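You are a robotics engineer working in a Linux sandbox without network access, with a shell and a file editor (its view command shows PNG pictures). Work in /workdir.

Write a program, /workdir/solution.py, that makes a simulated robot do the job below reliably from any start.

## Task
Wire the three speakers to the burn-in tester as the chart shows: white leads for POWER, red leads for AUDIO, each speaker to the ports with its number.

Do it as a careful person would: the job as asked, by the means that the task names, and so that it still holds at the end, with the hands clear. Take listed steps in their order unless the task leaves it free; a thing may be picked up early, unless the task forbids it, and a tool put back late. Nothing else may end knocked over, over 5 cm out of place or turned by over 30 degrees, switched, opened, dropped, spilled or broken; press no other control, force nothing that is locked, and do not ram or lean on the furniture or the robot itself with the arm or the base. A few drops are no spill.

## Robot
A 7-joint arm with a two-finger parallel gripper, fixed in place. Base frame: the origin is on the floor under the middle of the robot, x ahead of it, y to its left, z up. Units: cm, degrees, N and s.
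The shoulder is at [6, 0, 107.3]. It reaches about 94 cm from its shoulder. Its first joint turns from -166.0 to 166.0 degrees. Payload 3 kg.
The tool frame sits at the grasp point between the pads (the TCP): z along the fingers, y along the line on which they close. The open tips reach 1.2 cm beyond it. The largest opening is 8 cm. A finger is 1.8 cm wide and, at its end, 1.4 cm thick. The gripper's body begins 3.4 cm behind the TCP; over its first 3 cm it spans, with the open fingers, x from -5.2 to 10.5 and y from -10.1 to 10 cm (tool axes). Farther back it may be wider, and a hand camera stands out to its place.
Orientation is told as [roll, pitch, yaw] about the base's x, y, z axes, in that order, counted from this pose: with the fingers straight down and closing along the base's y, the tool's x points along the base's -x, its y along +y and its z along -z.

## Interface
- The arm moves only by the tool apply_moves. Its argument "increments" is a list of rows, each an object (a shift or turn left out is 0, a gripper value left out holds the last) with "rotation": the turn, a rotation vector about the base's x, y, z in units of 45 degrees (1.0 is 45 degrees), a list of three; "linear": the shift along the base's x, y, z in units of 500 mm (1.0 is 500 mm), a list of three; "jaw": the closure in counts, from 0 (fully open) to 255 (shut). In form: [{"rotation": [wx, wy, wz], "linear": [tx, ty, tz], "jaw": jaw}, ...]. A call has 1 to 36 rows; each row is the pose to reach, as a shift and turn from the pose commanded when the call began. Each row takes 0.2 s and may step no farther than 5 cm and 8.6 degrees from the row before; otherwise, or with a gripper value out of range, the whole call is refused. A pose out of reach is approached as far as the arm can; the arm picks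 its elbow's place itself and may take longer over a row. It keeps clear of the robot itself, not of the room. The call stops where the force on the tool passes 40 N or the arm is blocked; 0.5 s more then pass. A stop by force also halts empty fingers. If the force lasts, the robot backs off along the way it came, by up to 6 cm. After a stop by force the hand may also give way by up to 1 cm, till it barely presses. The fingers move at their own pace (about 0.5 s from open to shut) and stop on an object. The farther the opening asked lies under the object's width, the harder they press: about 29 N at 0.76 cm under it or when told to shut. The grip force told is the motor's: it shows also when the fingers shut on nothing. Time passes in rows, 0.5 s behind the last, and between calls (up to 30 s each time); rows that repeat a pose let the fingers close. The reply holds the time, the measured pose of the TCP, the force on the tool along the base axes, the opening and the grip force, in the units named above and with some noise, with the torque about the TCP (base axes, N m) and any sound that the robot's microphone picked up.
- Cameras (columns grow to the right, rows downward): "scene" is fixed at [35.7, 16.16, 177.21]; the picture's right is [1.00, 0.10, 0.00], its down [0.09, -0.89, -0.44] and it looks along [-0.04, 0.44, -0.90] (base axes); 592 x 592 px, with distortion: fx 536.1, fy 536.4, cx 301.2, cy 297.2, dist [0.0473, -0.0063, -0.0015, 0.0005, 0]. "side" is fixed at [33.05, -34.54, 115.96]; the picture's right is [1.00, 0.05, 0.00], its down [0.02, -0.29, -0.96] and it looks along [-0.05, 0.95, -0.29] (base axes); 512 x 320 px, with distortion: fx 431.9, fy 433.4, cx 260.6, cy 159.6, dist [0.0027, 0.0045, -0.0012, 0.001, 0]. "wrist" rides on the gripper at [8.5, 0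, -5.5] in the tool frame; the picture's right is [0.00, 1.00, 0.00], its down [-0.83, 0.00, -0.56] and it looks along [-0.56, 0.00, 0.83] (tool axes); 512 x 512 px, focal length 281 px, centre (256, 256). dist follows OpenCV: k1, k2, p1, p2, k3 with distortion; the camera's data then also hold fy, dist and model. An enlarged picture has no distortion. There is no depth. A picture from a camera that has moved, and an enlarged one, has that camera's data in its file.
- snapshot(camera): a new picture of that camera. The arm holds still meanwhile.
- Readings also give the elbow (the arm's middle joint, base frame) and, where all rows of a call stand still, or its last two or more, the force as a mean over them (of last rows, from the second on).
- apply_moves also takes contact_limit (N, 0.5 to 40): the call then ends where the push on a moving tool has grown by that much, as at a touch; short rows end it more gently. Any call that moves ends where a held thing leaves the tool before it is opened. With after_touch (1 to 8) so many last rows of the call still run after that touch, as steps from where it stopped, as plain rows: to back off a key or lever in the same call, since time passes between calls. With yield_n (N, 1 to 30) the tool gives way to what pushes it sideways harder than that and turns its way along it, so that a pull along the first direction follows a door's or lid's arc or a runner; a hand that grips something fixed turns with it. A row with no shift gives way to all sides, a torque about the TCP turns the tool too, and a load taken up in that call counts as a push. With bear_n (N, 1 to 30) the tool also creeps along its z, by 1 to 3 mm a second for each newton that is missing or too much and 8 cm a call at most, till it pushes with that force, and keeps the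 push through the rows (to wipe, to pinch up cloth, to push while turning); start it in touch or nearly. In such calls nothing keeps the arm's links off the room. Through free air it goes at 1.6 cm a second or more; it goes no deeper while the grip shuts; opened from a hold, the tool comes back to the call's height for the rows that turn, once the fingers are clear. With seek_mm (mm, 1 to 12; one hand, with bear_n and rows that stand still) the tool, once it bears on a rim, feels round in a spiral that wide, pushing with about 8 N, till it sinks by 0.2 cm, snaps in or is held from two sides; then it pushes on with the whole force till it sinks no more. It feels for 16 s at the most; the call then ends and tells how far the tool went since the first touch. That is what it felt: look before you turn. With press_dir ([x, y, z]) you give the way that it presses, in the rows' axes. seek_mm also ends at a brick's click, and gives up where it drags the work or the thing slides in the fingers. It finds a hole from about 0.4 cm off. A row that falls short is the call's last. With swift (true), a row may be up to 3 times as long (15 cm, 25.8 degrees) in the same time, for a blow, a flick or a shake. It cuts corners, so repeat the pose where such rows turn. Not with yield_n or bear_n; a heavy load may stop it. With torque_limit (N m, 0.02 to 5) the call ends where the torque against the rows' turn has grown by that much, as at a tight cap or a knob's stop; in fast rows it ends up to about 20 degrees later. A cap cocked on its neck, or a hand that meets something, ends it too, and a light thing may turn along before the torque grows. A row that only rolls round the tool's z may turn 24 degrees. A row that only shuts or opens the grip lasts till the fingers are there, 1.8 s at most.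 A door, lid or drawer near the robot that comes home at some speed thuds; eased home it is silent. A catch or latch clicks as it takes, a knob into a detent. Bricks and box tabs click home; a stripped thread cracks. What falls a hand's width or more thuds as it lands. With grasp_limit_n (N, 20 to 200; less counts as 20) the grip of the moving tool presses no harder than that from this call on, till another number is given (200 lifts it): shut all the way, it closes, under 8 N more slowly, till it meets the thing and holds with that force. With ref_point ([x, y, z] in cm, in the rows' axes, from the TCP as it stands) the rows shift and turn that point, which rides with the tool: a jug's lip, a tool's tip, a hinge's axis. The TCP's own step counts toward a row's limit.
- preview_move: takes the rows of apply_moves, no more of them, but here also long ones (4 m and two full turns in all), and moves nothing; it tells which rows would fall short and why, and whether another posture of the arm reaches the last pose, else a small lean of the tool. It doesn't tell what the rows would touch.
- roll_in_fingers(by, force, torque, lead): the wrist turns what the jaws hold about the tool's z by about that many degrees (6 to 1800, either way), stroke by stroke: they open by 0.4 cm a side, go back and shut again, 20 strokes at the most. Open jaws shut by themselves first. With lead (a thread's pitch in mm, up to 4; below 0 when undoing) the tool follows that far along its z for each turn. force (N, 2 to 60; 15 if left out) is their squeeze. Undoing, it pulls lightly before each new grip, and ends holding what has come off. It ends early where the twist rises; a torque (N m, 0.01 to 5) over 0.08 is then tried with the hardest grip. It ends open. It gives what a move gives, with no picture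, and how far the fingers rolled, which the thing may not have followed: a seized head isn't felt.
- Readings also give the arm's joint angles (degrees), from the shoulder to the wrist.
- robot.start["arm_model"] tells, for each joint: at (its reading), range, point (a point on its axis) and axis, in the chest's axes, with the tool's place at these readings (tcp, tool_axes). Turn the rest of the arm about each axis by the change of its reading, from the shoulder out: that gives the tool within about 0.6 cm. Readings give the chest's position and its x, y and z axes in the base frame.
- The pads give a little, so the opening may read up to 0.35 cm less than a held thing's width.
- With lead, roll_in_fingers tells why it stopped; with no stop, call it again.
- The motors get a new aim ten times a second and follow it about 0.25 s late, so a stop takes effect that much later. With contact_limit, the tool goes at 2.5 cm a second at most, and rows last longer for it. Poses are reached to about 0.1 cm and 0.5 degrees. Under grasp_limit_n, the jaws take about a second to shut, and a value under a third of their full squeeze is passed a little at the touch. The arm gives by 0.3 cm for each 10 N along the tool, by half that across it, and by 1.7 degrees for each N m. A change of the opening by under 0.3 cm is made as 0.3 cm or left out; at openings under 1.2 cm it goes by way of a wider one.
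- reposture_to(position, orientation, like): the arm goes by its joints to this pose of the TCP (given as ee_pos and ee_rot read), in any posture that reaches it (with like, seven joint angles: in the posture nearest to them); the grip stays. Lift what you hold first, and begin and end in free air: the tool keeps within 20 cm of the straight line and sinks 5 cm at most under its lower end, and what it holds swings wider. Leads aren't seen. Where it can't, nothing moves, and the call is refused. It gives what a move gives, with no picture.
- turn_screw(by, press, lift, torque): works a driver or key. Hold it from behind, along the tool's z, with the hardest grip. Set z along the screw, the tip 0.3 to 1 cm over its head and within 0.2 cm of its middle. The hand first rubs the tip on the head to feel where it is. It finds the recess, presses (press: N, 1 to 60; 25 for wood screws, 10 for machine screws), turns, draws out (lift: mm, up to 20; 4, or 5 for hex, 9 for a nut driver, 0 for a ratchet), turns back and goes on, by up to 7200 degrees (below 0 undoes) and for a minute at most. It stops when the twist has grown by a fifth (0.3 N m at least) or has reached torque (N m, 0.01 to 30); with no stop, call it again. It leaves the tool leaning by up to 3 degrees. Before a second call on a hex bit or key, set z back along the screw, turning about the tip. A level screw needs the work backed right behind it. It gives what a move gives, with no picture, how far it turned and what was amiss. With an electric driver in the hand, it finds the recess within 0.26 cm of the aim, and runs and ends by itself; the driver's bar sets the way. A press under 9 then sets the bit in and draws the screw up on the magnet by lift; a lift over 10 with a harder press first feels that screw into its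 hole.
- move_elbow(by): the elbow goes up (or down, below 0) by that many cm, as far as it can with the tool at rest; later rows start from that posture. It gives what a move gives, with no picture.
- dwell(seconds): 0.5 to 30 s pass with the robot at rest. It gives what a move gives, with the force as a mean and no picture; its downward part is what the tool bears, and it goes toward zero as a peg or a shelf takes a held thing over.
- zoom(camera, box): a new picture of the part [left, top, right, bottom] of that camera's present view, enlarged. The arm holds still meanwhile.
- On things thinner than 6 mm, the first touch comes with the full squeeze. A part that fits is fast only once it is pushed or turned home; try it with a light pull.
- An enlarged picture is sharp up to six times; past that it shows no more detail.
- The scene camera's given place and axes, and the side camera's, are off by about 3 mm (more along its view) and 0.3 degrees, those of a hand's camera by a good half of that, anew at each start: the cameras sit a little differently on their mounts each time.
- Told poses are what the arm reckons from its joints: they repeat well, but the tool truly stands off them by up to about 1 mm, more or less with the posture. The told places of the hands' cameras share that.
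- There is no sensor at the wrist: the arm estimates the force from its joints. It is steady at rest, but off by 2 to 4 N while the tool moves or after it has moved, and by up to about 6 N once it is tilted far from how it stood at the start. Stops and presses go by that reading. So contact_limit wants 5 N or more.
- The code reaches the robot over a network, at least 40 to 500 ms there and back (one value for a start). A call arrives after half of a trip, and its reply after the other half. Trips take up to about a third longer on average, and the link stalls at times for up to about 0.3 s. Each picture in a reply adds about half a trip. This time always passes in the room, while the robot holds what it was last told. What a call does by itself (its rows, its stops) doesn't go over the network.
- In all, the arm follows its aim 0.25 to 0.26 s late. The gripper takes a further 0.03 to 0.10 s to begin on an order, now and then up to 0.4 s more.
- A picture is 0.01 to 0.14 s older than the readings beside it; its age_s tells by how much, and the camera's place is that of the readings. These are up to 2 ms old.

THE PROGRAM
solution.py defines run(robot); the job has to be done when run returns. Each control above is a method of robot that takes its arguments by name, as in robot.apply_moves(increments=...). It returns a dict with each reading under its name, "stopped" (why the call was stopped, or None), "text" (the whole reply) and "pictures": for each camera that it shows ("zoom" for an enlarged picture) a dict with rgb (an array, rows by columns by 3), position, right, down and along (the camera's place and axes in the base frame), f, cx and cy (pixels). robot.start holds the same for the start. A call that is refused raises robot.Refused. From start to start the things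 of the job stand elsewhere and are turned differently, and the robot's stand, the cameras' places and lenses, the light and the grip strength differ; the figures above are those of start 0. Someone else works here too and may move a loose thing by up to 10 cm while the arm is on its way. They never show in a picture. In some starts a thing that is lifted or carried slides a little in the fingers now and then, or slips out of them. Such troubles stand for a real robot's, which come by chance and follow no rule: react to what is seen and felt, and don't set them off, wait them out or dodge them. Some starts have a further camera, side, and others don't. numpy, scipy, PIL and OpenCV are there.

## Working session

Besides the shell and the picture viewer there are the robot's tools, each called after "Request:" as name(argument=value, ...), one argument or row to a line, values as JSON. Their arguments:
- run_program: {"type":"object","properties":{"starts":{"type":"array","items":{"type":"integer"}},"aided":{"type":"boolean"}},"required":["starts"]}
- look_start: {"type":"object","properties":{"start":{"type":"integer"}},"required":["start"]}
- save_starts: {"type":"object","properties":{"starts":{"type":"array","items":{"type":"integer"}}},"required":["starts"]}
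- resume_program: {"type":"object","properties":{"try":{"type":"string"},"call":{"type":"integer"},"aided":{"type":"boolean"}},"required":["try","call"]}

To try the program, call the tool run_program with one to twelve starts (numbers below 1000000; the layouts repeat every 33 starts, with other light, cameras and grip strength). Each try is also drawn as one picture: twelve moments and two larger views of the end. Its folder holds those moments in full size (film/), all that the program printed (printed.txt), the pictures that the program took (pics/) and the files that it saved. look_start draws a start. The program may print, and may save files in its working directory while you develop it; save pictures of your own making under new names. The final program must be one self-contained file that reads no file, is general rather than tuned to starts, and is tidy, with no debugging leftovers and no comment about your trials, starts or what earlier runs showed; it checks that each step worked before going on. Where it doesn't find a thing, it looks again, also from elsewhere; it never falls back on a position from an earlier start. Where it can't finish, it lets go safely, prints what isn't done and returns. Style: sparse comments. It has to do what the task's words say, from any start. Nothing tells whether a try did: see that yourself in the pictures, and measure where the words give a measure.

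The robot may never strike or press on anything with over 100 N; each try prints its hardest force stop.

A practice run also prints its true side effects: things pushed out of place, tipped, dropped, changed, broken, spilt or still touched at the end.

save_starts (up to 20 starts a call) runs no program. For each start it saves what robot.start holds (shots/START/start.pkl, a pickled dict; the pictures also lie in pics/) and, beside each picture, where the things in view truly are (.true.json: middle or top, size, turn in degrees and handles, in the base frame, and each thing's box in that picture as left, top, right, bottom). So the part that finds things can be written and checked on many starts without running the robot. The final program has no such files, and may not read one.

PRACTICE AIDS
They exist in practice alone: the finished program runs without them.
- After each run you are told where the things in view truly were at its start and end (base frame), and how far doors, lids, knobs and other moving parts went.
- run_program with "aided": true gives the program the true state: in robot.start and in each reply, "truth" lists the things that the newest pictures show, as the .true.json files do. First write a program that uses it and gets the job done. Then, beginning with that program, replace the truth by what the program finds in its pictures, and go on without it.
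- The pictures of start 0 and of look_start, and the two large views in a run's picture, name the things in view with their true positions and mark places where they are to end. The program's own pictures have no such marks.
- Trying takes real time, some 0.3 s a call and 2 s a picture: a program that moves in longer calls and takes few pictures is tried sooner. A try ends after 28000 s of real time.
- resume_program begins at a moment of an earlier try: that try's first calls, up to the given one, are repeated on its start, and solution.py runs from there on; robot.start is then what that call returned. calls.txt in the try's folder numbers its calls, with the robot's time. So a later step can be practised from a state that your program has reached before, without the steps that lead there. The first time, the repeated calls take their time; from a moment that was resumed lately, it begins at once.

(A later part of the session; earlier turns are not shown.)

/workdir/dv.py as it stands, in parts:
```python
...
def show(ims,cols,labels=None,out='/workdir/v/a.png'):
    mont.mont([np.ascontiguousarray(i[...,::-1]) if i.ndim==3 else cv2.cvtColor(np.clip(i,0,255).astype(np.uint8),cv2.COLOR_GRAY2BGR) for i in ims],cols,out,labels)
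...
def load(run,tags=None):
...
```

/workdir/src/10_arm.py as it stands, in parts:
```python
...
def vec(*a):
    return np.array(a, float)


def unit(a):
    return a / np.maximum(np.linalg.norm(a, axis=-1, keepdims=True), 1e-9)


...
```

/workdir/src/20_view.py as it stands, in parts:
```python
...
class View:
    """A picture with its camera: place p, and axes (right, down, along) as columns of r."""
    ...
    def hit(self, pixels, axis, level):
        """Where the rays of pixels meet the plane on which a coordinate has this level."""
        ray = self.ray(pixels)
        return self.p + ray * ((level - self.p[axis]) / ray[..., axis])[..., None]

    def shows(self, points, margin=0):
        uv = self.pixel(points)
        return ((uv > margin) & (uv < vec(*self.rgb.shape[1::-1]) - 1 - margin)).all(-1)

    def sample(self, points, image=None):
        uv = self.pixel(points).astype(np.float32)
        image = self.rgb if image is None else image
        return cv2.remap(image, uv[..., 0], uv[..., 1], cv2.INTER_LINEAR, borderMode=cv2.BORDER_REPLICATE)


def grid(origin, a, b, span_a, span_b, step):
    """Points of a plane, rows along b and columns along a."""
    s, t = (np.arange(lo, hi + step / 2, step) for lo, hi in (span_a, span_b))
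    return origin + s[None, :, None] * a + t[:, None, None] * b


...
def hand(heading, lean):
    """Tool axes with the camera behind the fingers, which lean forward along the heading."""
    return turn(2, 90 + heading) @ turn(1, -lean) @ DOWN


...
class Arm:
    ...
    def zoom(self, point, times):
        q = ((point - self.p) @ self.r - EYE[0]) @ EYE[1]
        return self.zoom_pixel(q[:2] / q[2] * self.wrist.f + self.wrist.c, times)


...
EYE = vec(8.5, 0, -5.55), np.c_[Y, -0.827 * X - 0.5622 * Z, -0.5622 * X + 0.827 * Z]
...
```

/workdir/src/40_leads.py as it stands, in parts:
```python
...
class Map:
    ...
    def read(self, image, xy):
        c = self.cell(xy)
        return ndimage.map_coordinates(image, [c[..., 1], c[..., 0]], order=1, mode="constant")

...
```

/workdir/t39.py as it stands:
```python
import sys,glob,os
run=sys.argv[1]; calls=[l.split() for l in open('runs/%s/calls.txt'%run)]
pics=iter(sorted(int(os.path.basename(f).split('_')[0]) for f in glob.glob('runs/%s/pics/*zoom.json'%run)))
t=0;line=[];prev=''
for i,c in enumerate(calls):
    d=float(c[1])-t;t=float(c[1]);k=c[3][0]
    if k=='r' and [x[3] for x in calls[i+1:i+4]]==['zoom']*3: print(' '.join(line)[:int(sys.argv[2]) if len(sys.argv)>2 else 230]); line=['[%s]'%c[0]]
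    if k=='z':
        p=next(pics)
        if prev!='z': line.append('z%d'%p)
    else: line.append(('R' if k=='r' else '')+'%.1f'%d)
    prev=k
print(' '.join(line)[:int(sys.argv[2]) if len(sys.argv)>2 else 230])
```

```bash
cd /workdir; python3 t39.py 061_start328 | cut -c1-160; cat > t50.py <<'EOF'
# whole surveys of a final-build run, side by side: t50.py RUN "i,j" [cols]
from dv import *
run=sys.argv[1]; fs=sorted(glob.glob('runs/%s/pics/*zoom.json'%run),key=lambda f:int(os.path.basename(f).split('_')[0]))
D=[(int(os.path.basename(f).split('_')[0]),f,json.load(open(f))) for f in fs]
groups=[]
for n,f,d in D:
    if d['position'][2]<125: continue
    if groups and np.allclose(d['position'],groups[-1][-1][2]['position'],atol=0.02) and n<=groups[-1][-1][0]+2: groups[-1].append((n,f,d))
    else: groups.append([(n,f,d)])
groups=[g for g in groups if len(g)>=3]
print(len(groups),[g[0][0] for g in groups])
def view(f,d):
    d=dict(d); d['rgb']=cv2.imread(f[:-4]+'png')[...,::-1].copy(); return View(d)
v=view(*groups[0][2][1:]); 
# frame from the camera's place: the survey pose is (5,-17,48), hand(0,-12)
R=hand(0,-12); cam=vec(5,-17,48)+R@EYE[0]
vs=[view(*g[1:]) for g in groups[0][:3]]
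right=unit(vs[0].r[:,2]*0+ (vs[1].hit(vs[1].c,2,73.9)-vs[0].hit(vs[0].c,2,73.9)))
axes=np.c_[right,np.cross(Z,right),Z]; origin=v.p-axes@cam
ims=[];lab=[]
for i in eval('[%s]'%sys.argv[2]):
    pts=grid(0.4*Z,X,Y,(-36,40),(-27,4),0.15)@axes.T+origin; im=np.zeros(pts.shape,np.uint8)
    for g in groups[i][:3]:
        v=view(*g[1:]); m=v.shows(pts,1); im[m]=v.sample(pts)[m]
    ims.append(im[::-1]); lab.append('%d pic%d'%(i,groups[i][0][0]))
show(ims,int(sys.argv[3]) if len(sys.argv)>3 else 3,lab)
EOF
python3 t50.py 061_start328 "0,2,4,5,6,7,8,9,-1"
```

```text
R1.7 0.3 R2.9 1.8 z6 1.8 z9 2.3 z12 1.8 z14 1.8 z16 2.0
[16] R2.4 z20 R6.6 1.9 5.2 3.6 1.3 1.4 6.4 1.0 2.1 1.2 1.6 1.9
[32] R2.8 z41 R5.8 1.8 z48 4.9 3.6 1.2 1.5 5.9 z57 1.8 z59 1.6 1.2 1.3 1.2 1.2 1.3 1.2 1.3 1.2 1.2 1.3 1.2 1.3 1.2 1.2 1.4 2.5
[64] R2.6 z82 R5.2 1.9 z88 4.9 3.7 1.2 1.4 6.4 z96 1.8 z98 1.6 1.2 1.2 1.3 1.2 1.3 1.2 1.2 1.3 1.2 1.2 1.3 1.2 1.2 1.3 1.4 2.5
[96] R2.8 z120 R4.8 1.8 z126 4.9 3.2 1.2 1.4 6.5 z133 1.8 z136 1.6 1.2 1.3 1.2 1.2 1.3 1.2 1.3 1.2 1.2 1.3 1.3 1.2 1.2 1.2 1.3 1.2 2.4
[129] R2.8 z158 R6.4 1.8 5.2 3.4 1.3 1.6 5.6 1.1 2.0 1.4 1.7 1.8
[145] R2.5 z177 R3.6 1.9 z183 4.9 3.3 1.3 1.4 6.6 z190 1.8 z193 1.6 1.3 1.2 1.3 1.2 1.2 1.2 1.3 1.2 1.3 1.2 1.2 1.2 1.3 1.2 1.3 1.2 1.3 1.2 1.3 1.4 2.5
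[183] R2.7 z219 R4.7 1.8 z227 4.9 3.3 1.3 1.4 33.8 z235 1.8 z237 1.6 1.3 1.2 1.2 1.3 1.2 1.2 1.2 1.2 1.3 1.2 1.3 1.2 1.2 1.3 1.2 1.3 1.2 1.3 1.2 2.6
[222] R3.1 z261 R4.0 1.8 5.2 3.2 1.2 1.4 10.1 1.0 2.1 1.4 1.6 1.9
[240] R2.2 z281 R4.1 1.8 5.2 3.3 1.2 1.5 9.1 1.1 2.0 1.4 1.7 1.8
[259] R2.7 z302
[263] R2.6 z306
10 [20, 82, 120, 158, 177, 219, 261, 281, 302, 306]
```

View /workdir/v/a.png

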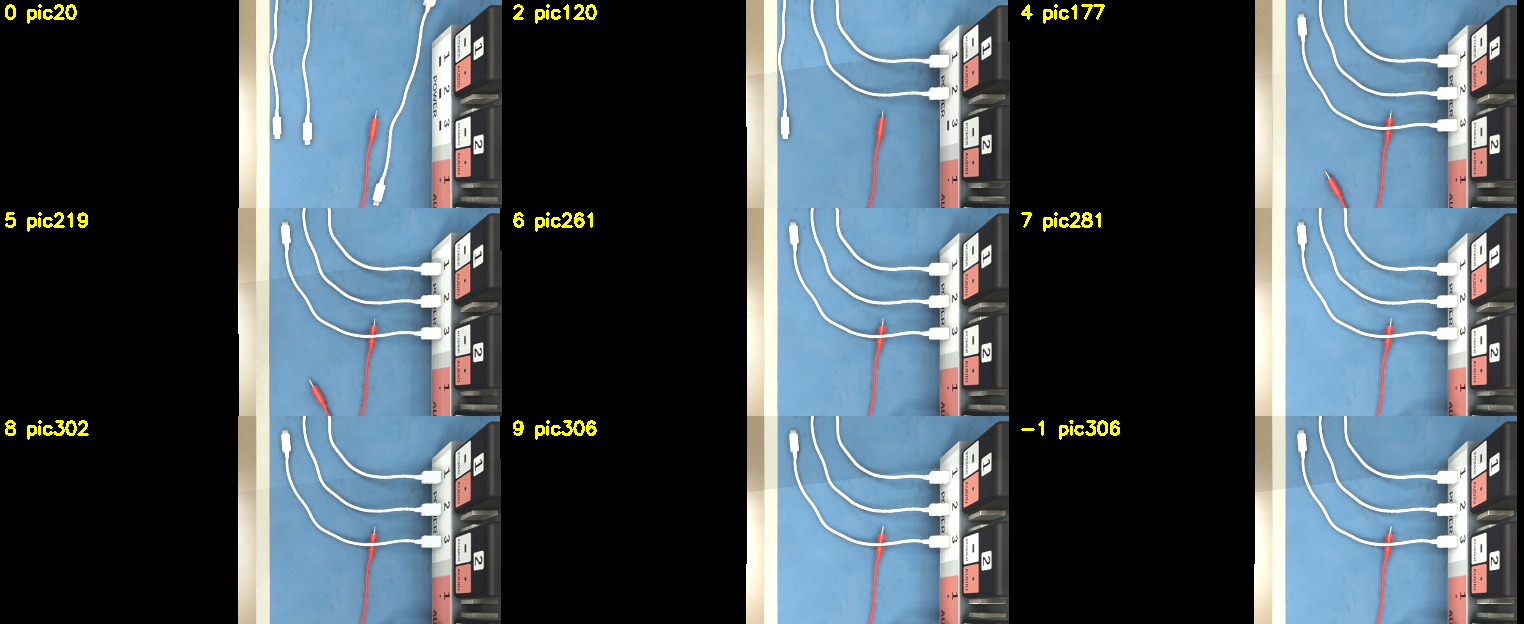

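```bash
cd /workdir && python3 - <<'EOF'
s=open('t50.py').read()
a=s.index('right=unit'); b=s.index('\n',a)
s=s[:a]+"right=-unit(vs[0].r[:,0]*vec(1,1,0))"+s[b:]
open('t50.py','w').write(s)
EOF
python3 t50.py 061_start328 "0,3,4,5,6,7,8,9" 3
```

```text
10 [20, 82, 120, 158, 177, 219, 261, 281, 302, 306]
```

View /workdir/v/a.png

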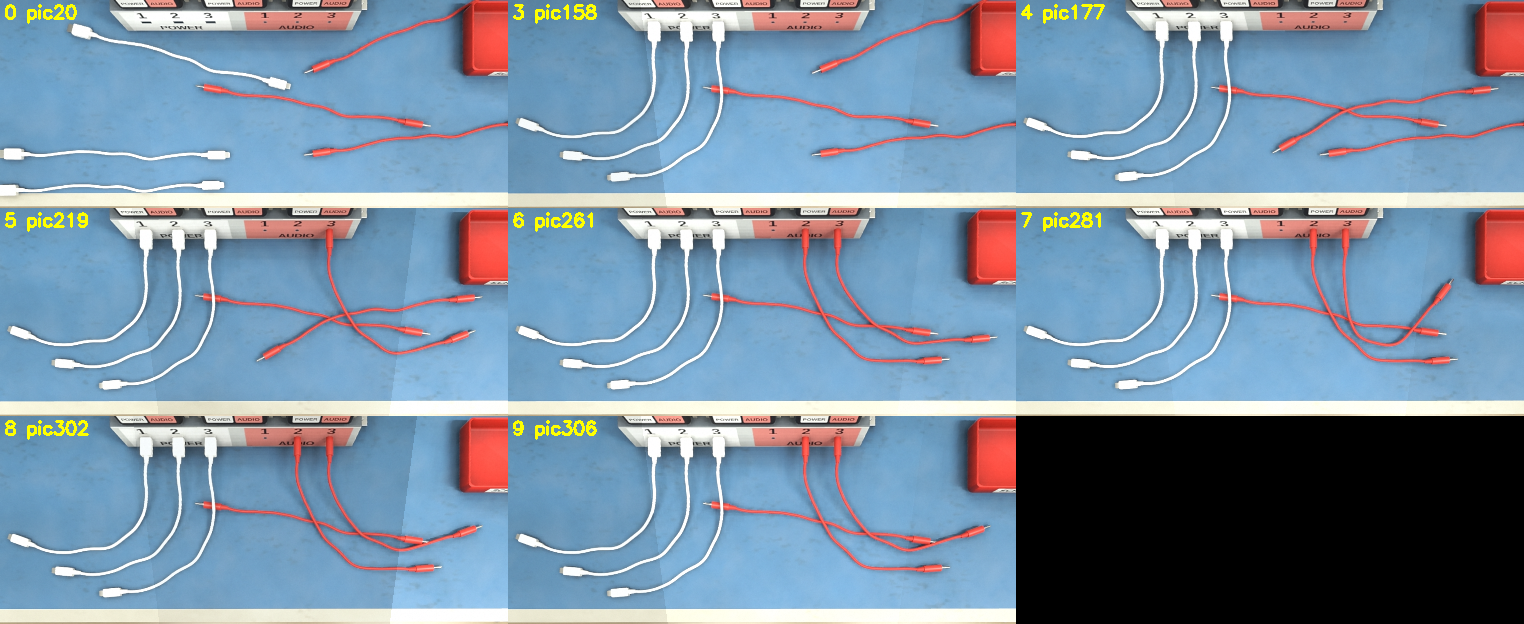

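```bash
cd /workdir && python3 t39.py 061_start327 110 | cut -c1-125 | sed -n 12,60p; python3 t50.py 061_start327 "7,8,9,10,11,12,13,14,15,16,17,18,19,20,21" 3
```

```text
[301] R2.6 z342 R5.7 1.6 z348 4.5 3.4 1.0 1.3 1.2 1.4 1.6
[316] R2.2 z358 R6.3 1.6 5.0 3.1 1.0 1.2 4.4 0.8 2.0 1.2 1.4 1.6
[333] R2.6 z376 R4.1 1.6 5.0 3.2 1.0 1.2 5.4 0.8 2.3 1.1 1.4 1.6
[350] R2.0 z394 R4.0 1.6 5.1 1.6 1.2 1.2 4.7 6.8
[363] R1.8 z408 R4.2 1.6 5.0 1.9 1.4 1.4 4.8 6.8
[376] R1.8 z422 R6.5 1.6 5.0 3.2 1.0 1.2 1.2 1.4 1.6
[390] R3.3 z436 R3.4 R2.1 1.6 5.0 3.2 1.0 1.2 7.4 1.2 2.4 1.1 1.0 1.2
[408] R2.3 z456 R6.2 1.6 5.0 2.7 1.0 1.2 6.5 0.9 1.8 1.2 1.4 1.6
[427] R3.7 z476 R6.3 1.6 5.0 3.0 1.2 1.2 5.6 0.8 1.8 1.1 1.4 1.7
[444] R3.1 z494 R4.0 1.5 5.1 3.2 1.0 1.2 6.6 0.8 1.8 1.2 1.4 1.6
[461] R2.7 z512 R3.8 1.6 z518 4.5 3.2 1.0 1.2 1.2 1.4 1.6
[476] R2.8 z528 R2.9 1.6 z534 4.5 3.5 1.0 1.2 1.2 1.4 1.6
[491] R2.7 z543 R8.0 1.6 5.0 3.2 1.1 1.2 5.3 0.9 2.0 1.2 1.4 1.6
[508] R2.2 z561 R4.1 1.6 z567 1.4 1.0 1.5
[519] R3.6 z572 R4.4 1.6 5.0 3.1 1.2 1.7 7.2 0.8 1.8 1.2 1.4 1.6
[536] R2.9 z590 R3.1 1.6 z596 4.5 3.1 1.0 1.2 1.2 1.6 1.6
[551] R3.2 z605 R3.8 2.0 z612 4.5 3.1 1.0 1.2 1.2 1.4 1.6
[566] R2.8 z621 R4.8 1.6 5.0 3.1 1.0 1.3 4.5 0.8 1.8 1.4 1.4 1.6
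[583] R2.1 z639 R4.2 1.5 5.0 3.1 1.0 1.2 5.4 0.8 1.8 1.2 1.4 1.6
[600] R3.4 z656
[605] R3.3 z661 R4.5 1.5 5.0 3.1 1.0 1.2 7.4 1.0 0.8 2.2 1.2 1.4 1.6
[624] R2.4 z681 R7.3 1.6 5.0 3.0 1.0 1.2 1.2 1.4 1.6
[638] R4.9 z695 R4.3 1.6 5.0 3.0 1.0 1.2 5.6 0.8 1.6 1.2 1.4 1.6
[655] R2.4 z713 R3.2 1.6 z721 4.5 3.4 1.0 1.2 1.0 1.4 1.6
[672] R2.9 z730 R3.5 1.6 z738 4.7 3.4 1.0 1.2 1.7 1.4 1.6
[689] R2.9 z748 R4.1 1.6 5.0 3.4 1.0 1.2 5.6 0.8 1.8 1.2 1.4 1.6
[708] R2.2 z767 R3.4 1.6 z773 4.5 3.3 0.9 1.2 6.4 z780 1.5 z782 1.2 1.0 1.0 1.0 1.0 1.0 1.0 1.0 1.0 1.0 1.0 1.
[743] R2.6 z803 R5.4 1.6 z810 4.6 3.2 1.0 1.2 12.1 z816 1.3 z818 1.2 1.0 1.1 1.0 1.0 1.0 1.0 1.1 1.0 1.0 1.0 1
[776] R2.3 z837 R3.9 1.6 z843 4.6 3.3 1.0 1.2 14.6 z849 1.3 z851 1.2 1.0 1.0 1.0 1.0 1.0 1.0 1.0 1.0 1.2 1.0 1
[807] R2.4 z869 R6.0 1.6 z874 4.5 3.0 1.0 1.2 4.0 z880 1.2 z882 1.3 1.0 1.0 1.0 1.0 0.9 1.0 1.0 1.0 1.0 1.0 1.
[842] R2.5 z904 R6.3 1.6 z909 4.7 3.0 1.0 1.2 4.8 z915 1.2 z917 1.3 1.0 1.0 1.0 1.0 1.0 1.0 1.0 1.0 1.0 1.0 1.
[877] R2.4 z940 R4.0 1.5 z946 4.7 2.9 1.1 1.2 16.0 z952 1.3 z954 1.2 1.0 1.0 1.0 1.1 1.0 1.0 1.0 1.0 1.0 1.0 1
[915] R2.4 z979
[919] R3.0 z983 R7.7 1.6 5.0 2.9 1.0 5.9 4.9 1.8 3.3 1.2 5.0 6.8
[943] R3.5 z1007
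[949] R3.9 z1013 R3.3 1.6 5.0 2.8 1.9 2.0 4.8 7.0
[969] R2.0 z1034
[973] R4.2 z1038 R7.5 1.5 5.0 3.1 0.9 1.3 15.2 0.8 1.8 1.0 5.0 6.8
[997] R3.7 z1062
[1001] R4.2 z1066 R3.5 1.6 5.0 3.0 1.0 1.2 15.5 0.8 1.8 1.2 5.0 6.8
[1025] R1.9 z1091
[1030] R2.2 z1096 R5.4 1.6 5.0 3.4 1.0 1.2 1.3 5.1 6.8
[1051] R2.8 z1117
[1056] R3.6 z1122 R5.3 1.6 5.1 3.2 1.0 1.2 1.2 5.1 6.8
[1077] R2.7 z1144
[1082] R3.2 z1149 R5.4 1.6 5.1 3.1 1.0 1.2 1.2 5.1 6.8
[1103] R2.8 z1170
[1108] R3.3 z1175 R5.4 1.7 5.0 3.2 1.0 1.2 1.1 5.1 6.8
[1129] R2.8 z1197
57 [72, 114, 172, 216, 258, 277, 293, 311, 323, 342, 358, 376, 394, 408, 422, 456, 476, 495, 512, 528, 543, 573, 590, 605, 621, 639, 656, 681, 696, 713, 730, 748, 768, 803, 837, 869, 904, 940, 1007, 1034, 1062, 1091, 1117, 1144, 1170, 1197, 1223, 1280, 1313, 1341, 1369, 1386, 1398, 1410, 1427, 1471, 1487]
```

View /workdir/v/a.png

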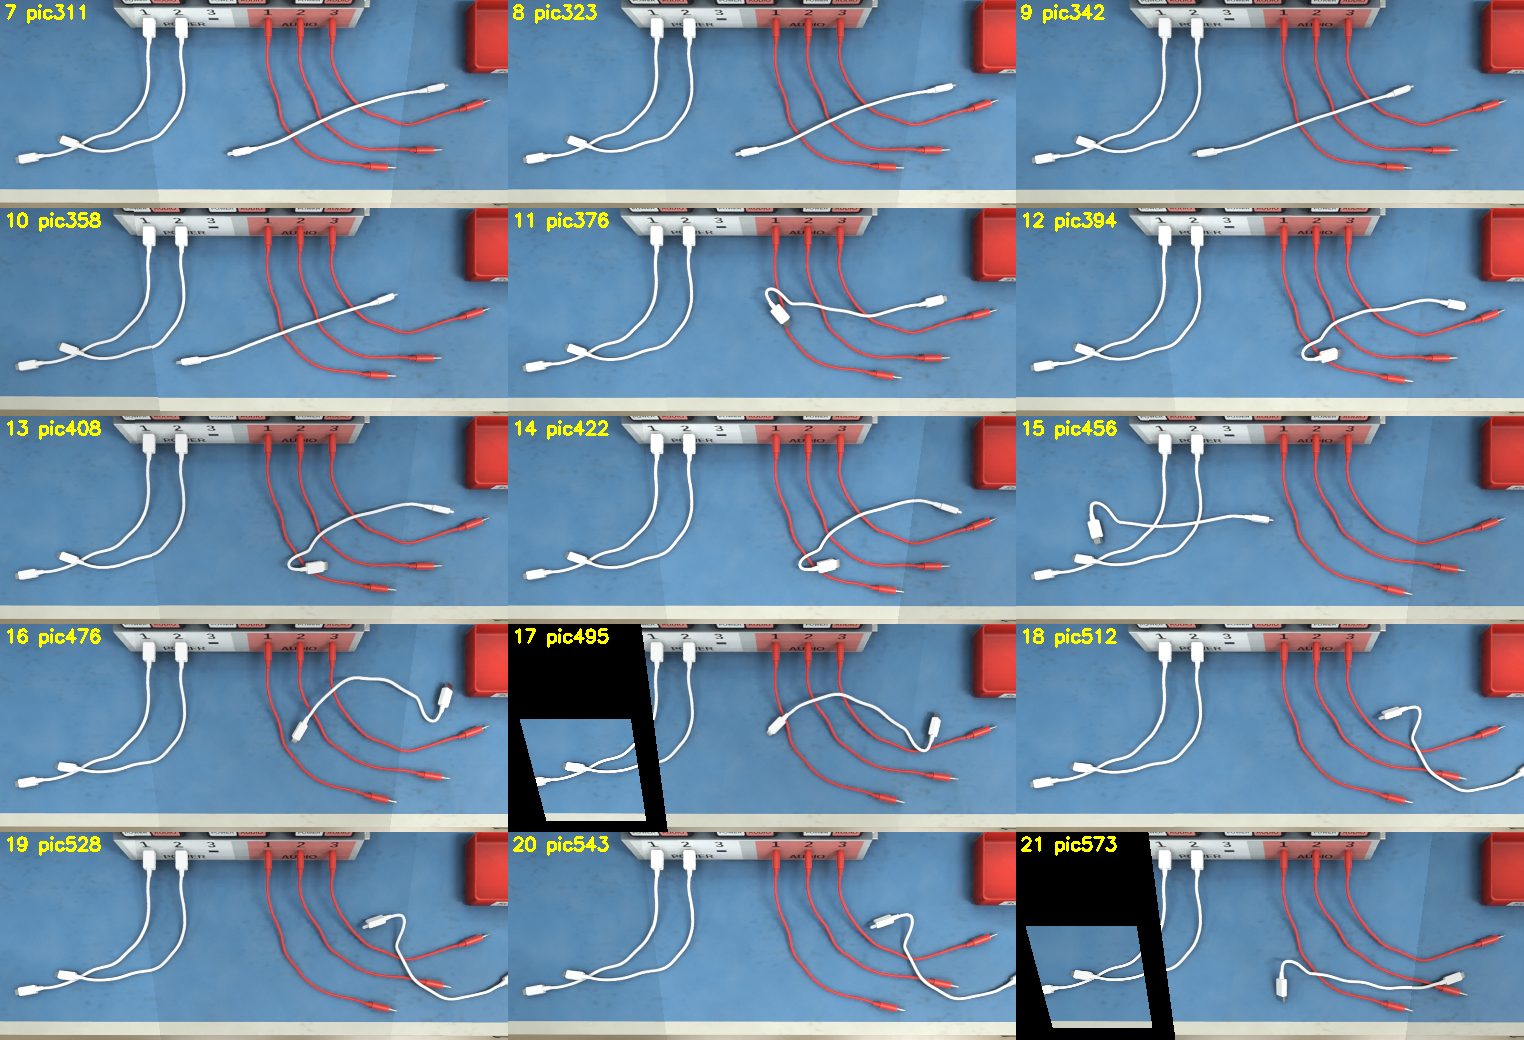

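```bash
cd /workdir && python3 t50.py 061_start327 "30,31,32,33,34,35,36,37,38,39,46,56" 3 >/dev/null; cp v/a.png v/b.png; python3 t50.py 061_start325 "5,6,7,8,9,10,11,12,14,16,18,20,22,24,26,-3,-2,-1" 3; python3 t39.py 061_start325 100 | cut -c1-110 | tail -n +7
```

```text
42 [20, 43, 85, 127, 152, 199, 243, 289, 309, 324, 342, 376, 418, 450, 490, 528, 546, 561, 579, 608, 637, 671, 700, 726, 751, 777, 828, 854, 879, 905, 930, 956, 981, 1014, 1028, 1046, 1060, 1077, 1097, 1111, 1124, 1140]
[167] R2.7 z199 R2.9 1.6 z209 4.6 3.2 1.0 1.2 36.2 z217 1.7 z219 1.3 1.0 1.0 1.0 1.0 1.0 1.0 1.0 1.0
[208] R2.7 z243 R3.6 1.6 z254 4.5 3.0 1.0 1.2 27.9 z261 1.5 z263 1.3 1.0 1.0 1.1 1.0 1.0 1.0 1.0 1.0
[251] R2.7 z289 R4.5 1.7 5.0 3.3 1.0 1.2 5.2 0.8 1.8 1.2 1.5 1.6
[270] R2.6 z309 R4.0 1.6 z315 4.5 3.2 1.0 1.2 1.2 1.5 1.6
[284] R3.0 z324 R4.9 1.6 5.0 3.4 1.0 1.3 5.9 0.8 1.9 1.3 1.4 1.7
[300] R2.9 z342 R4.1 1.8 z347 4.6 3.1 1.0 1.2 6.0 z354 1.5 z356 2.0 1.1 1.0 1.1 1.0 1.1 1.0 1.0 1.1 
[333] R2.5 z376 R3.4 1.6 z383 4.6 3.1 1.0 1.2 4.4 z389 1.4 z391 1.3 1.0 1.0 1.0 1.0 1.1 1.0 1.0 1.0 
[372] R2.1 z417 R3.0 1.7 z423 4.6 3.4 1.0 1.3 3.6 z430 1.2 z432 1.3 1.0 1.0 1.0 1.0 1.1 1.0 1.0 1.0 
[404] R2.1 z450 R4.4 1.7 z457 4.6 3.0 1.0 1.2 4.2 z463 2.0 z465 1.3 1.0 1.0 1.0 1.0 1.0 1.0 1.0 1.0 
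[442] R2.5 z490 R3.1 1.6 z496 4.5 3.1 1.0 1.2 14.2 z503 1.3 z505 1.2 1.1 1.0 1.0 1.0 1.0 1.0 1.0 1.0
[479] R2.2 z528 R3.7 1.6 5.1 3.0 1.0 1.3 9.2 0.9 1.8 1.2 5.0 6.9
[496] R2.1 z546 R4.0 1.6 5.0 3.5 1.0 1.2 1.2 5.2 6.8
[510] R2.6 z561 R3.1 1.7 5.0 3.1 1.0 1.5 15.0 0.8 1.8 1.2 5.1 6.8
[527] R2.6 z579
[532] R2.5 z584 R4.4 1.6 5.0 3.1 1.0 1.2 9.5 0.8 1.8 1.2 5.0 6.8
[555] R3.7 z608
[560] R2.8 z613 R2.7 1.6 5.0 3.5 1.0 1.2 9.0 0.8 1.9 1.2 5.0 6.8
[583] R2.3 z637 R2.4 1.6 z644 4.5 3.3 1.0 1.2 8.8 z650 1.3 z652 1.3 1.0 1.0 1.0 1.0 1.0 1.0 1.0 1.1 
[616] R2.4 z671
[620] R2.8 z675 R6.8 1.6 5.0 3.1 1.0 1.2 5.3 1.3 3.0 1.2 5.1 6.8
[644] R5.0 z700
[648] R3.1 z704 R2.8 1.6 5.0 3.2 1.0 1.2 1.2 1.5 1.5
[669] R1.9 z726
[673] R2.7 z730 R6.2 1.6 5.0 3.2 1.0 1.2 1.2 5.1 6.8
[694] R3.7 z751
[698] R3.0 z755 R6.0 1.6 5.0 3.2 1.0 1.2 1.3 5.1 6.8
[719] R4.2 z777
[723] R3.1 z781 R2.8 1.6 5.1 3.0 1.0 1.3 1.2 1.4 1.6
[744] R1.8 z803
[748] R2.8 z807 R6.1 1.7 5.0 3.2 1.0 1.2 1.3 5.1 6.8
[769] R3.7 z828
[773] R3.4 z832 R7.1 1.6 5.0 3.3 1.0 1.2 1.2 5.1 6.9
[794] R4.2 z854
[798] R3.2 z858 R2.7 1.6 5.0 3.1 1.0 1.2 1.2 1.4 1.7
[819] R1.8 z879
[823] R2.8 z883 R5.9 1.6 5.0 3.3 1.0 1.2 1.2 5.1 6.8
[844] R3.7 z905
[848] R3.3 z909 R6.5 1.6 5.0 3.0 1.0 1.3 1.2 5.1 6.9
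[869] R4.1 z930
[873] R3.1 z934 R2.7 1.6 5.1 3.2 1.0 1.2 1.2 1.4 1.6
[894] R2.0 z956
[898] R2.7 z960 R6.2 1.6 5.0 3.2 1.0 1.2 1.4 5.1 6.8
[919] R3.7 z981
[923] R3.3 z985 R4.9 1.7 5.0 3.0 1.0 1.4 4.1 0.9 2.6 1.2 4.9 7.1 2.4 1.0 1.0 2.6
[951] R2.0 z1014 R3.7 1.6 z1019 4.5 3.4 1.0 1.2 1.2 5.0 6.8
[965] R3.2 z1028 R4.3 1.6 5.0 3.3 1.0 1.2 12.8 1.4 1.2 2.6 1.4 1.0 1.2
[982] R6.1 z1046 R6.5 1.7 z1051 4.5 3.1 1.0 1.2 1.2 5.0 6.9
[996] R2.3 z1060 R5.1 1.6 5.1 3.1 1.0 1.3 16.4 0.8 1.8 1.3 5.1 6.8
[1012] R2.9 z1077 R4.0 1.6 z1082 1.3 1.0 1.7
[1022] R2.8 z1087 R3.5 1.6 z1092 1.1 1.0 1.6
[1032] R2.8 z1097 R5.1 1.6 5.0 2.7 1.0 1.3 1.2 5.0 6.9
[1045] R3.4 z1111 R4.7 1.6 5.0 2.8 1.0 1.3 1.2 5.0 6.9
[1058] R2.8 z1124 R4.8 1.6 5.0 3.6 1.0 1.2 7.9 0.8 1.8 1.3 5.0 6.9
[1074] R2.2 z1140 R3.2 1.6 z1146 4.6 3.5 1.0 1.2 13.1 z1152 1.3 z1154 1.3 1.0 1.0 1.1 1.0 1.0 1.0 1.
[1105] R1.4 z1172 R1.7 1.6 z1186 1.7
```

View /workdir/v/b.png

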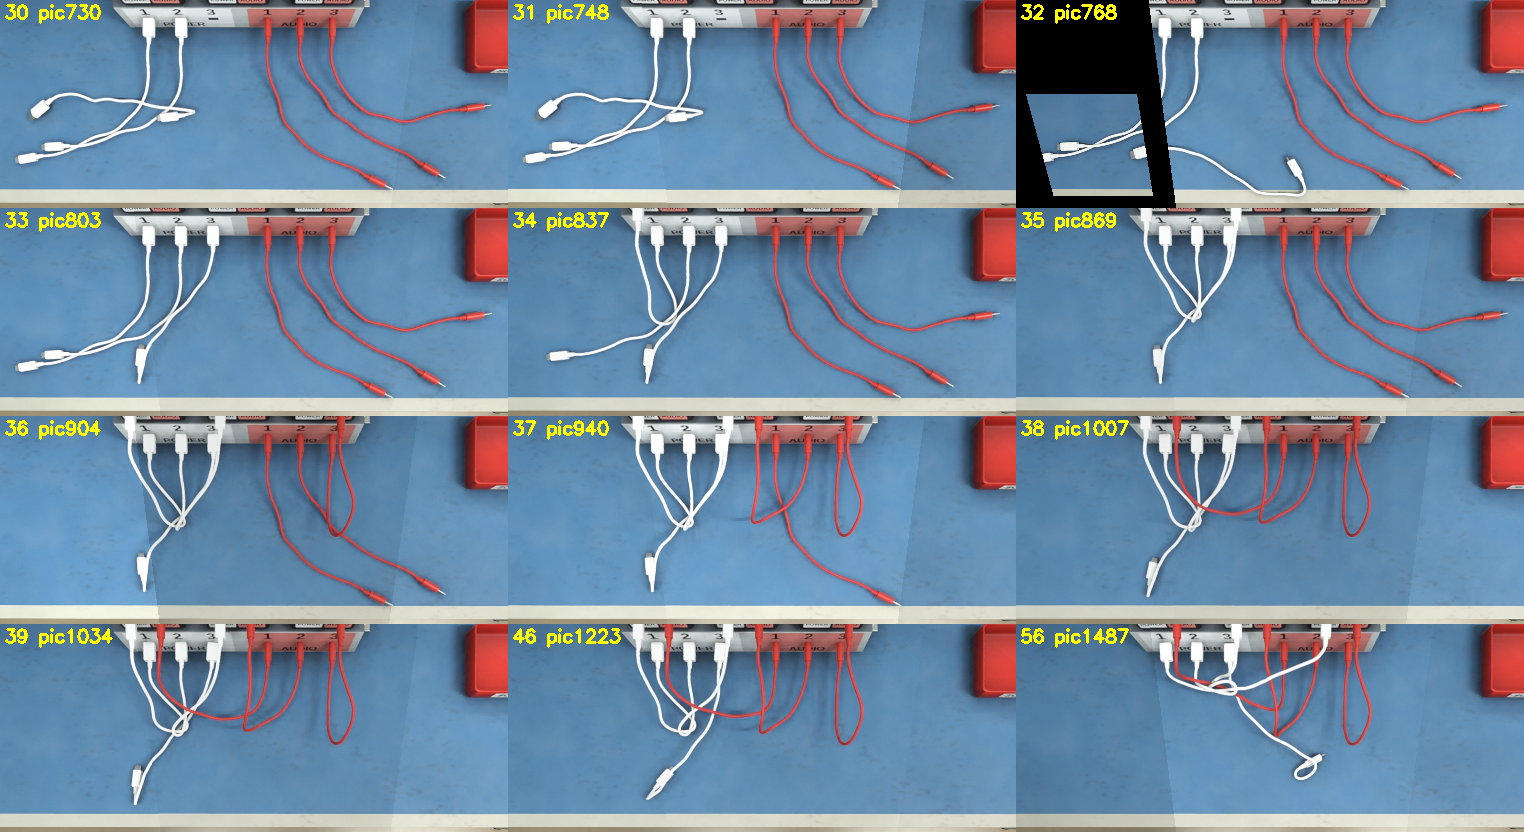

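View /workdir/v/a.png

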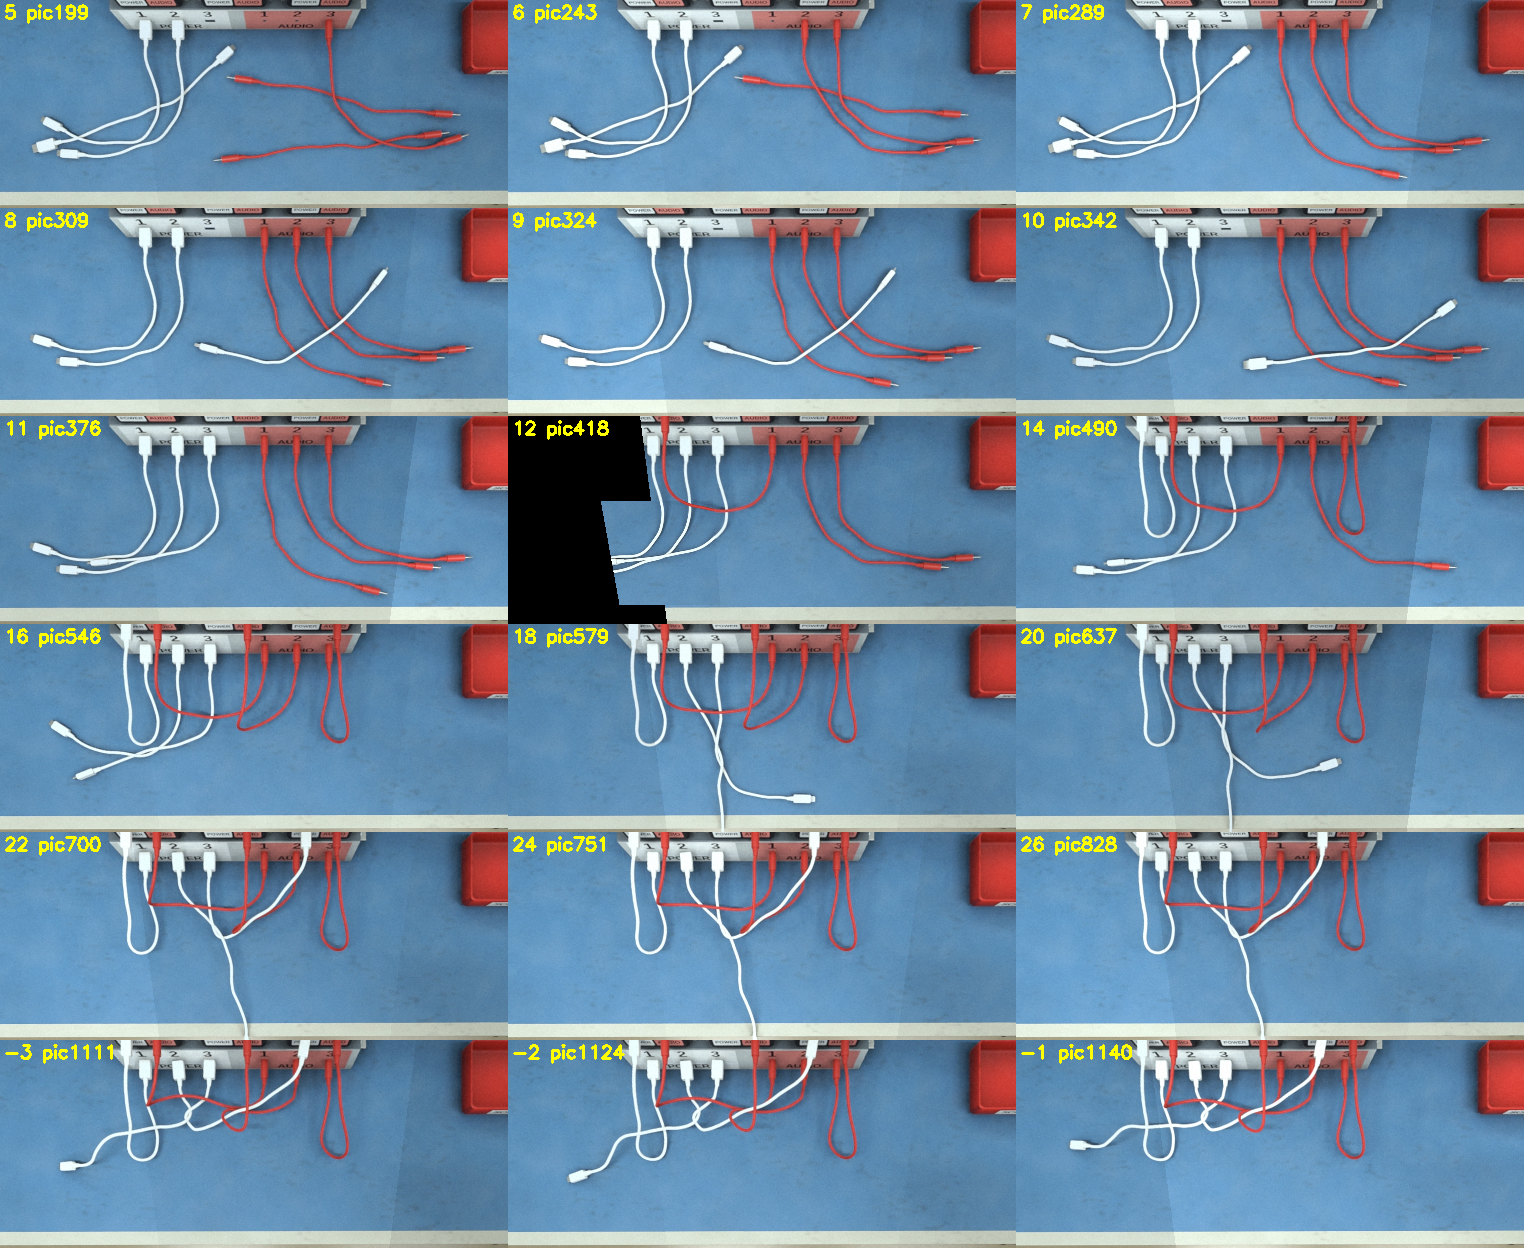

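```bash
cd /workdir && cat > t51.py <<'EOF'
from dv import *
import collections
def raw(run):
    out=[]
    with open(run+'/log.pkl','rb') as f:
        while True:
            try: e=pickle.load(f)
            except EOFError: break
            if e['tag'] in('survey','shift','gripped','trouble','pushed','put back'):
                if e['tag']=='survey': e={'tag':'survey','a':[None,e['a'][1]]}
                out.append(e)
    return out
runs=[r for r in sorted(glob.glob('runs/0[345][0-9]_start*')) if os.path.exists(r+'/log.pkl') and int(r[5:8])>=30]
ALL={r:raw(r) for r in runs}
pickle.dump(ALL,open('all.pkl','wb'))
print(len(ALL),collections.Counter(r[5:8] for r in runs))
for r,L in ALL.items():
    n=sum(e['tag']=='trouble' and 'flat' in e['a'][0] for e in L); s=sum(e['tag']=='survey' for e in L)
    if n or s>24: print(r[5:],'rounds',s,'notflat',n,'missed',sum(e['tag']=='trouble' and 'missed' in e['a'][0] for e in L))
print(np.percentile([sum(e['tag']=='survey' for e in L) for L in ALL.values()],[10,50,75,90]))
e=[e for e in ALL[runs[-1]] if e['tag']=='survey'][0]; print(e['a'][1][0].keys())
EOF
python3 t51.py; cat dbg.py | head -60
```

```text
106 Counter({'030': 12, '033': 12, '034': 12, '044': 12, '050': 12, '052': 12, '058': 8, '059': 8, '054': 2, '035': 1, '036': 1, '037': 1, '038': 1, '039': 1, '040': 1, '041': 1, '042': 1, '043': 1, '045': 1, '046': 1, '047': 1, '048': 1, '049': 1, '051': 1, '055': 1})
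030_start120 rounds 16 notflat 1 missed 0
030_start129 rounds 18 notflat 2 missed 0
033_start135 rounds 48 notflat 0 missed 0
034_start176 rounds 25 notflat 0 missed 0
034_start179 rounds 48 notflat 11 missed 1
034_start194 rounds 48 notflat 10 missed 0
042_start179 rounds 4 notflat 1 missed 0
043_start194 rounds 20 notflat 4 missed 0
044_start211 rounds 23 notflat 4 missed 0
047_start211 rounds 13 notflat 3 missed 3
050_start240 rounds 21 notflat 1 missed 0
050_start246 rounds 66 notflat 0 missed 3
052_start279 rounds 27 notflat 2 missed 0
058_start132 rounds 19 notflat 1 missed 0
[ 4.   15.   16.75 20.5 ]
dict_keys(['colour', 'plug', 'port', 'mate', 'line', 'margin', 'sure', 'loose', 'over'])


import pickle, time, os
np.set_printoptions(precision=2,suppress=True,linewidth=200)
_n=[0]; _W=[None]
def _plain(x):
    if isinstance(x,Map): return None
    if isinstance(x,View): return dict(vars(x),rgb=cv2.imencode('.png',x.rgb)[1],_view=1)
    if isinstance(x,(Plug,End)): return {k:_plain(v) for k,v in vars(x).items()}
    if isinstance(x,(list,tuple)): return [_plain(v) for v in x]
    return x
def note(tag,*a):
    w=_W[0]; arm=w.arm; extra=None
    if tag in TRUTH and 'truth' in w.robot.start:
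        t=w.robot.snapshot(camera='wrist').get('truth')
        if t: extra=[(x['name'].split()[0],(vec(*x['centre'])-arm.origin)@arm.axes,wrap(x['yaw']-rotvec(arm.axes)[2]),x['tilt'],x.get('foot_top_z')) for x in t if 'plug' in x['name']]
    txt=[x for x in a if isinstance(x,(str,int,float,np.ndarray,np.number,np.bool_,dict,type(None)))]
    if tag=='survey': txt=['%s%s@%s:%.0f'%(e.plug.kind[0] if e.plug else '?','' if e.port is None else e.port,e.plug.at.round() if e.plug else '',e.margin) for e in a[1]]
    if tag=='close': txt=[(p.at-a[2].at,round(p.heading-a[2].heading)) for p in a[3]]
    with open('log.txt','a') as f: print('%d t%.0f'%(_n[0],arm.reply['time_s']),tag,*[('%.2f'%x if isinstance(x,float) else x) for x in txt],file=f)
    with open('log.pkl','ab') as f: pickle.dump(dict(n=_n[0],tag=tag,a=_plain(a),p=arm.p,r=arm.r,q=arm.q,width=arm.width,truth=extra,origin=arm.origin,axes=arm.axes,done={k:set(v) for k,v in w.done.items()},mat_edge=w.mat_edge,shoulder=arm.kin.shoulder),f)
    _n[0]+=1
TRUTH=('close','held','pushed')
def run(robot):
    _W[0]=Wiring(robot)
    try:
        _W[0].work(); print('DONE',sum(map(len,_W[0].done.values())))
    except Exception:
        import traceback
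        with open('log.txt','a') as f: f.write(traceback.format_exc())
        print('CRASH',traceback.format_exc().splitlines()[-1])
```

```bash
cd /workdir && cat > t52.py <<'EOF'
from dv import *
ALL=pickle.load(open('all.pkl','rb'))
import collections
tab=collections.defaultdict(lambda:[0,0,[]])
for r,L in ALL.items():
    if int(r[5:8]) not in (30,33,34,44,50,52,58,59,54): continue
    ends=None; last=None; seen=False
    for i,e in enumerate(L):
        if e['tag']=='survey': ends=e['a'][1]
        if e['tag']=='trouble' and 'flat' in e['a'][0] and not seen:
            seen=True
            print(r[5:],'first notflat at',e['p'][:2].round(),'w',e['width'],'done',len(e['done']['tester']),len(e['done']['speaker']),'last white shift',last)
            if last and np.linalg.norm(last[-1]-e['p'][:2])<7: tab[last[0]][1]+=1
        if e['tag']=='shift' and not seen:
            h=e['a'][1]; own=min(ends,key=lambda d:np.linalg.norm(d['line']-h['at'],axis=1).min())
            if own['colour']!='white': continue
            key=('loose' if own['port'] is None else 'tied','plug' if h['link']==0 else 'cable')
            tab[key][0]+=1; last=(key,h['link'],h['lean'],h['flip'],e['a'][3].round())
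for k,v in tab.items(): print(k,v[:2])
EOF
python3 t52.py; cat mkres2.py; cat build.sh; cat res301.py | cut -c1-200 | head -20
```

```text
030_start120 first notflat at [-26. -17.] w 1.33 done 6 1 last white shift (('loose', 'plug'), 0, 0, 0, array([-10., -17.]))
030_start129 first notflat at [ -5. -19.] w 0.84 done 5 0 last white shift (('loose', 'cable'), 4, 0, 0, array([ -5., -19.]))
034_start179 first notflat at [-26. -17.] w 0.73 done 6 4 last white shift (('loose', 'cable'), 6, 0, 0, array([ -5., -19.]))
034_start194 first notflat at [ -9. -23.] w 0.7 done 6 0 last white shift (('tied', 'plug'), 0, 0, 180, array([ -0., -19.]))
044_start211 first notflat at [-14. -20.] w 0.74 done 6 2 last white shift None
050_start240 first notflat at [-27. -17.] w 1.33 done 6 3 last white shift (('loose', 'cable'), 8, 15, 180, array([ -8., -17.]))
052_start279 first notflat at [ 20. -11.] w 0.73 done 6 3 last white shift (('tied', 'plug'), 0, 0, 180, array([ 11., -17.]))
058_start132 first notflat at [-17. -19.] w 0.85 done 3 0 last white shift (('loose', 'cable'), 4, 0, 0, array([-18., -19.]))
('loose', 'cable') [54, 2]
('loose', 'plug') [51, 0]
('tied', 'plug') [23, 0]
('tied', 'cable') [7, 0]
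# mkres2.py FINALRUN DEBUGRUN pic "done tester" "done speaker": state from a debug run of the same start
import sys,re
from dv import *
run,dbg,pic=sys.argv[1],sys.argv[2],int(sys.argv[3]); L=load(dbg,['survey','calibrated']); cal=L[0]; e=L[1]
st=pickle.load(open('shots/%d/start.pkl'%(int(run.split('start')[1])%33),'rb'))
pics=sorted(int(os.path.basename(f).split('_')[0]) for f in glob.glob('runs/%s/pics/*zoom.json'%run))
calls=[l.split() for l in open('runs/%s/calls.txt'%run)]
z=[c for c in calls if c[3]=='zoom']; assert len(z)==len(pics)
c=z[pics.index(pic)]; print('zoom call',c,'resume at',int(c[0])-1)
S=dict(origin=e['origin'].tolist(),axes=e['axes'].tolist(),done=dict(tester=eval(sys.argv[4]),speaker=eval(sys.argv[5])),mat=e['mat_edge'].tolist(),shift=cal['a'][0].tolist(),
       model={k:np.array(v).tolist() for k,v in st['arm_model'].items() if k in('point','range')})
t=open('mkres.py').read(); body=t[t.index("'''")+3:t.rindex("'''")]
open('res.py','w').write(body%S)
#!/bin/sh
cd /workdir; cat src/*.py dbg.py "$@" > solution.py; python3 -c "import ast;ast.parse(open('/workdir/solution.py').read())"

S={'origin': [35.60439219087482, 62.577350447335895, 73.98777362427357], 'axes': [[0.7065848205947798, 0.707628356770023, 0.0], [-0.707628356770023, 0.7065848205947798, 0.0], [0.0, 0.0, 1.0]], 'done':
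class Fake:
    def __init__(s,robot): s.r=robot; s.start=dict(robot.start,arm_model=S['model'],pictures=robot.snapshot(camera='wrist')['pictures'])
    def __getattr__(s,k): return getattr(s.r,k)
def resumed(robot):
    w=_W[0]=Wiring(Fake(robot)); a=w.arm; a.origin,a.axes,a.mount_shift=np.array(S['origin']),np.array(S['axes']),np.array(S['shift']); a.read(a.reply)
    w.done={k:set(v) for k,v in S['done'].items()}; w.mat_edge=np.array(S['mat']); w.find_tester=w.calibrate=lambda:None
    return w
def run(robot):
    w=resumed(robot); w.ROUNDS=globals().get('NR',20)
    try: w.work(); print('DONE',sum(map(len,w.done.values())))
    except Exception:
        import traceback; print(traceback.format_exc()[-600:])
```

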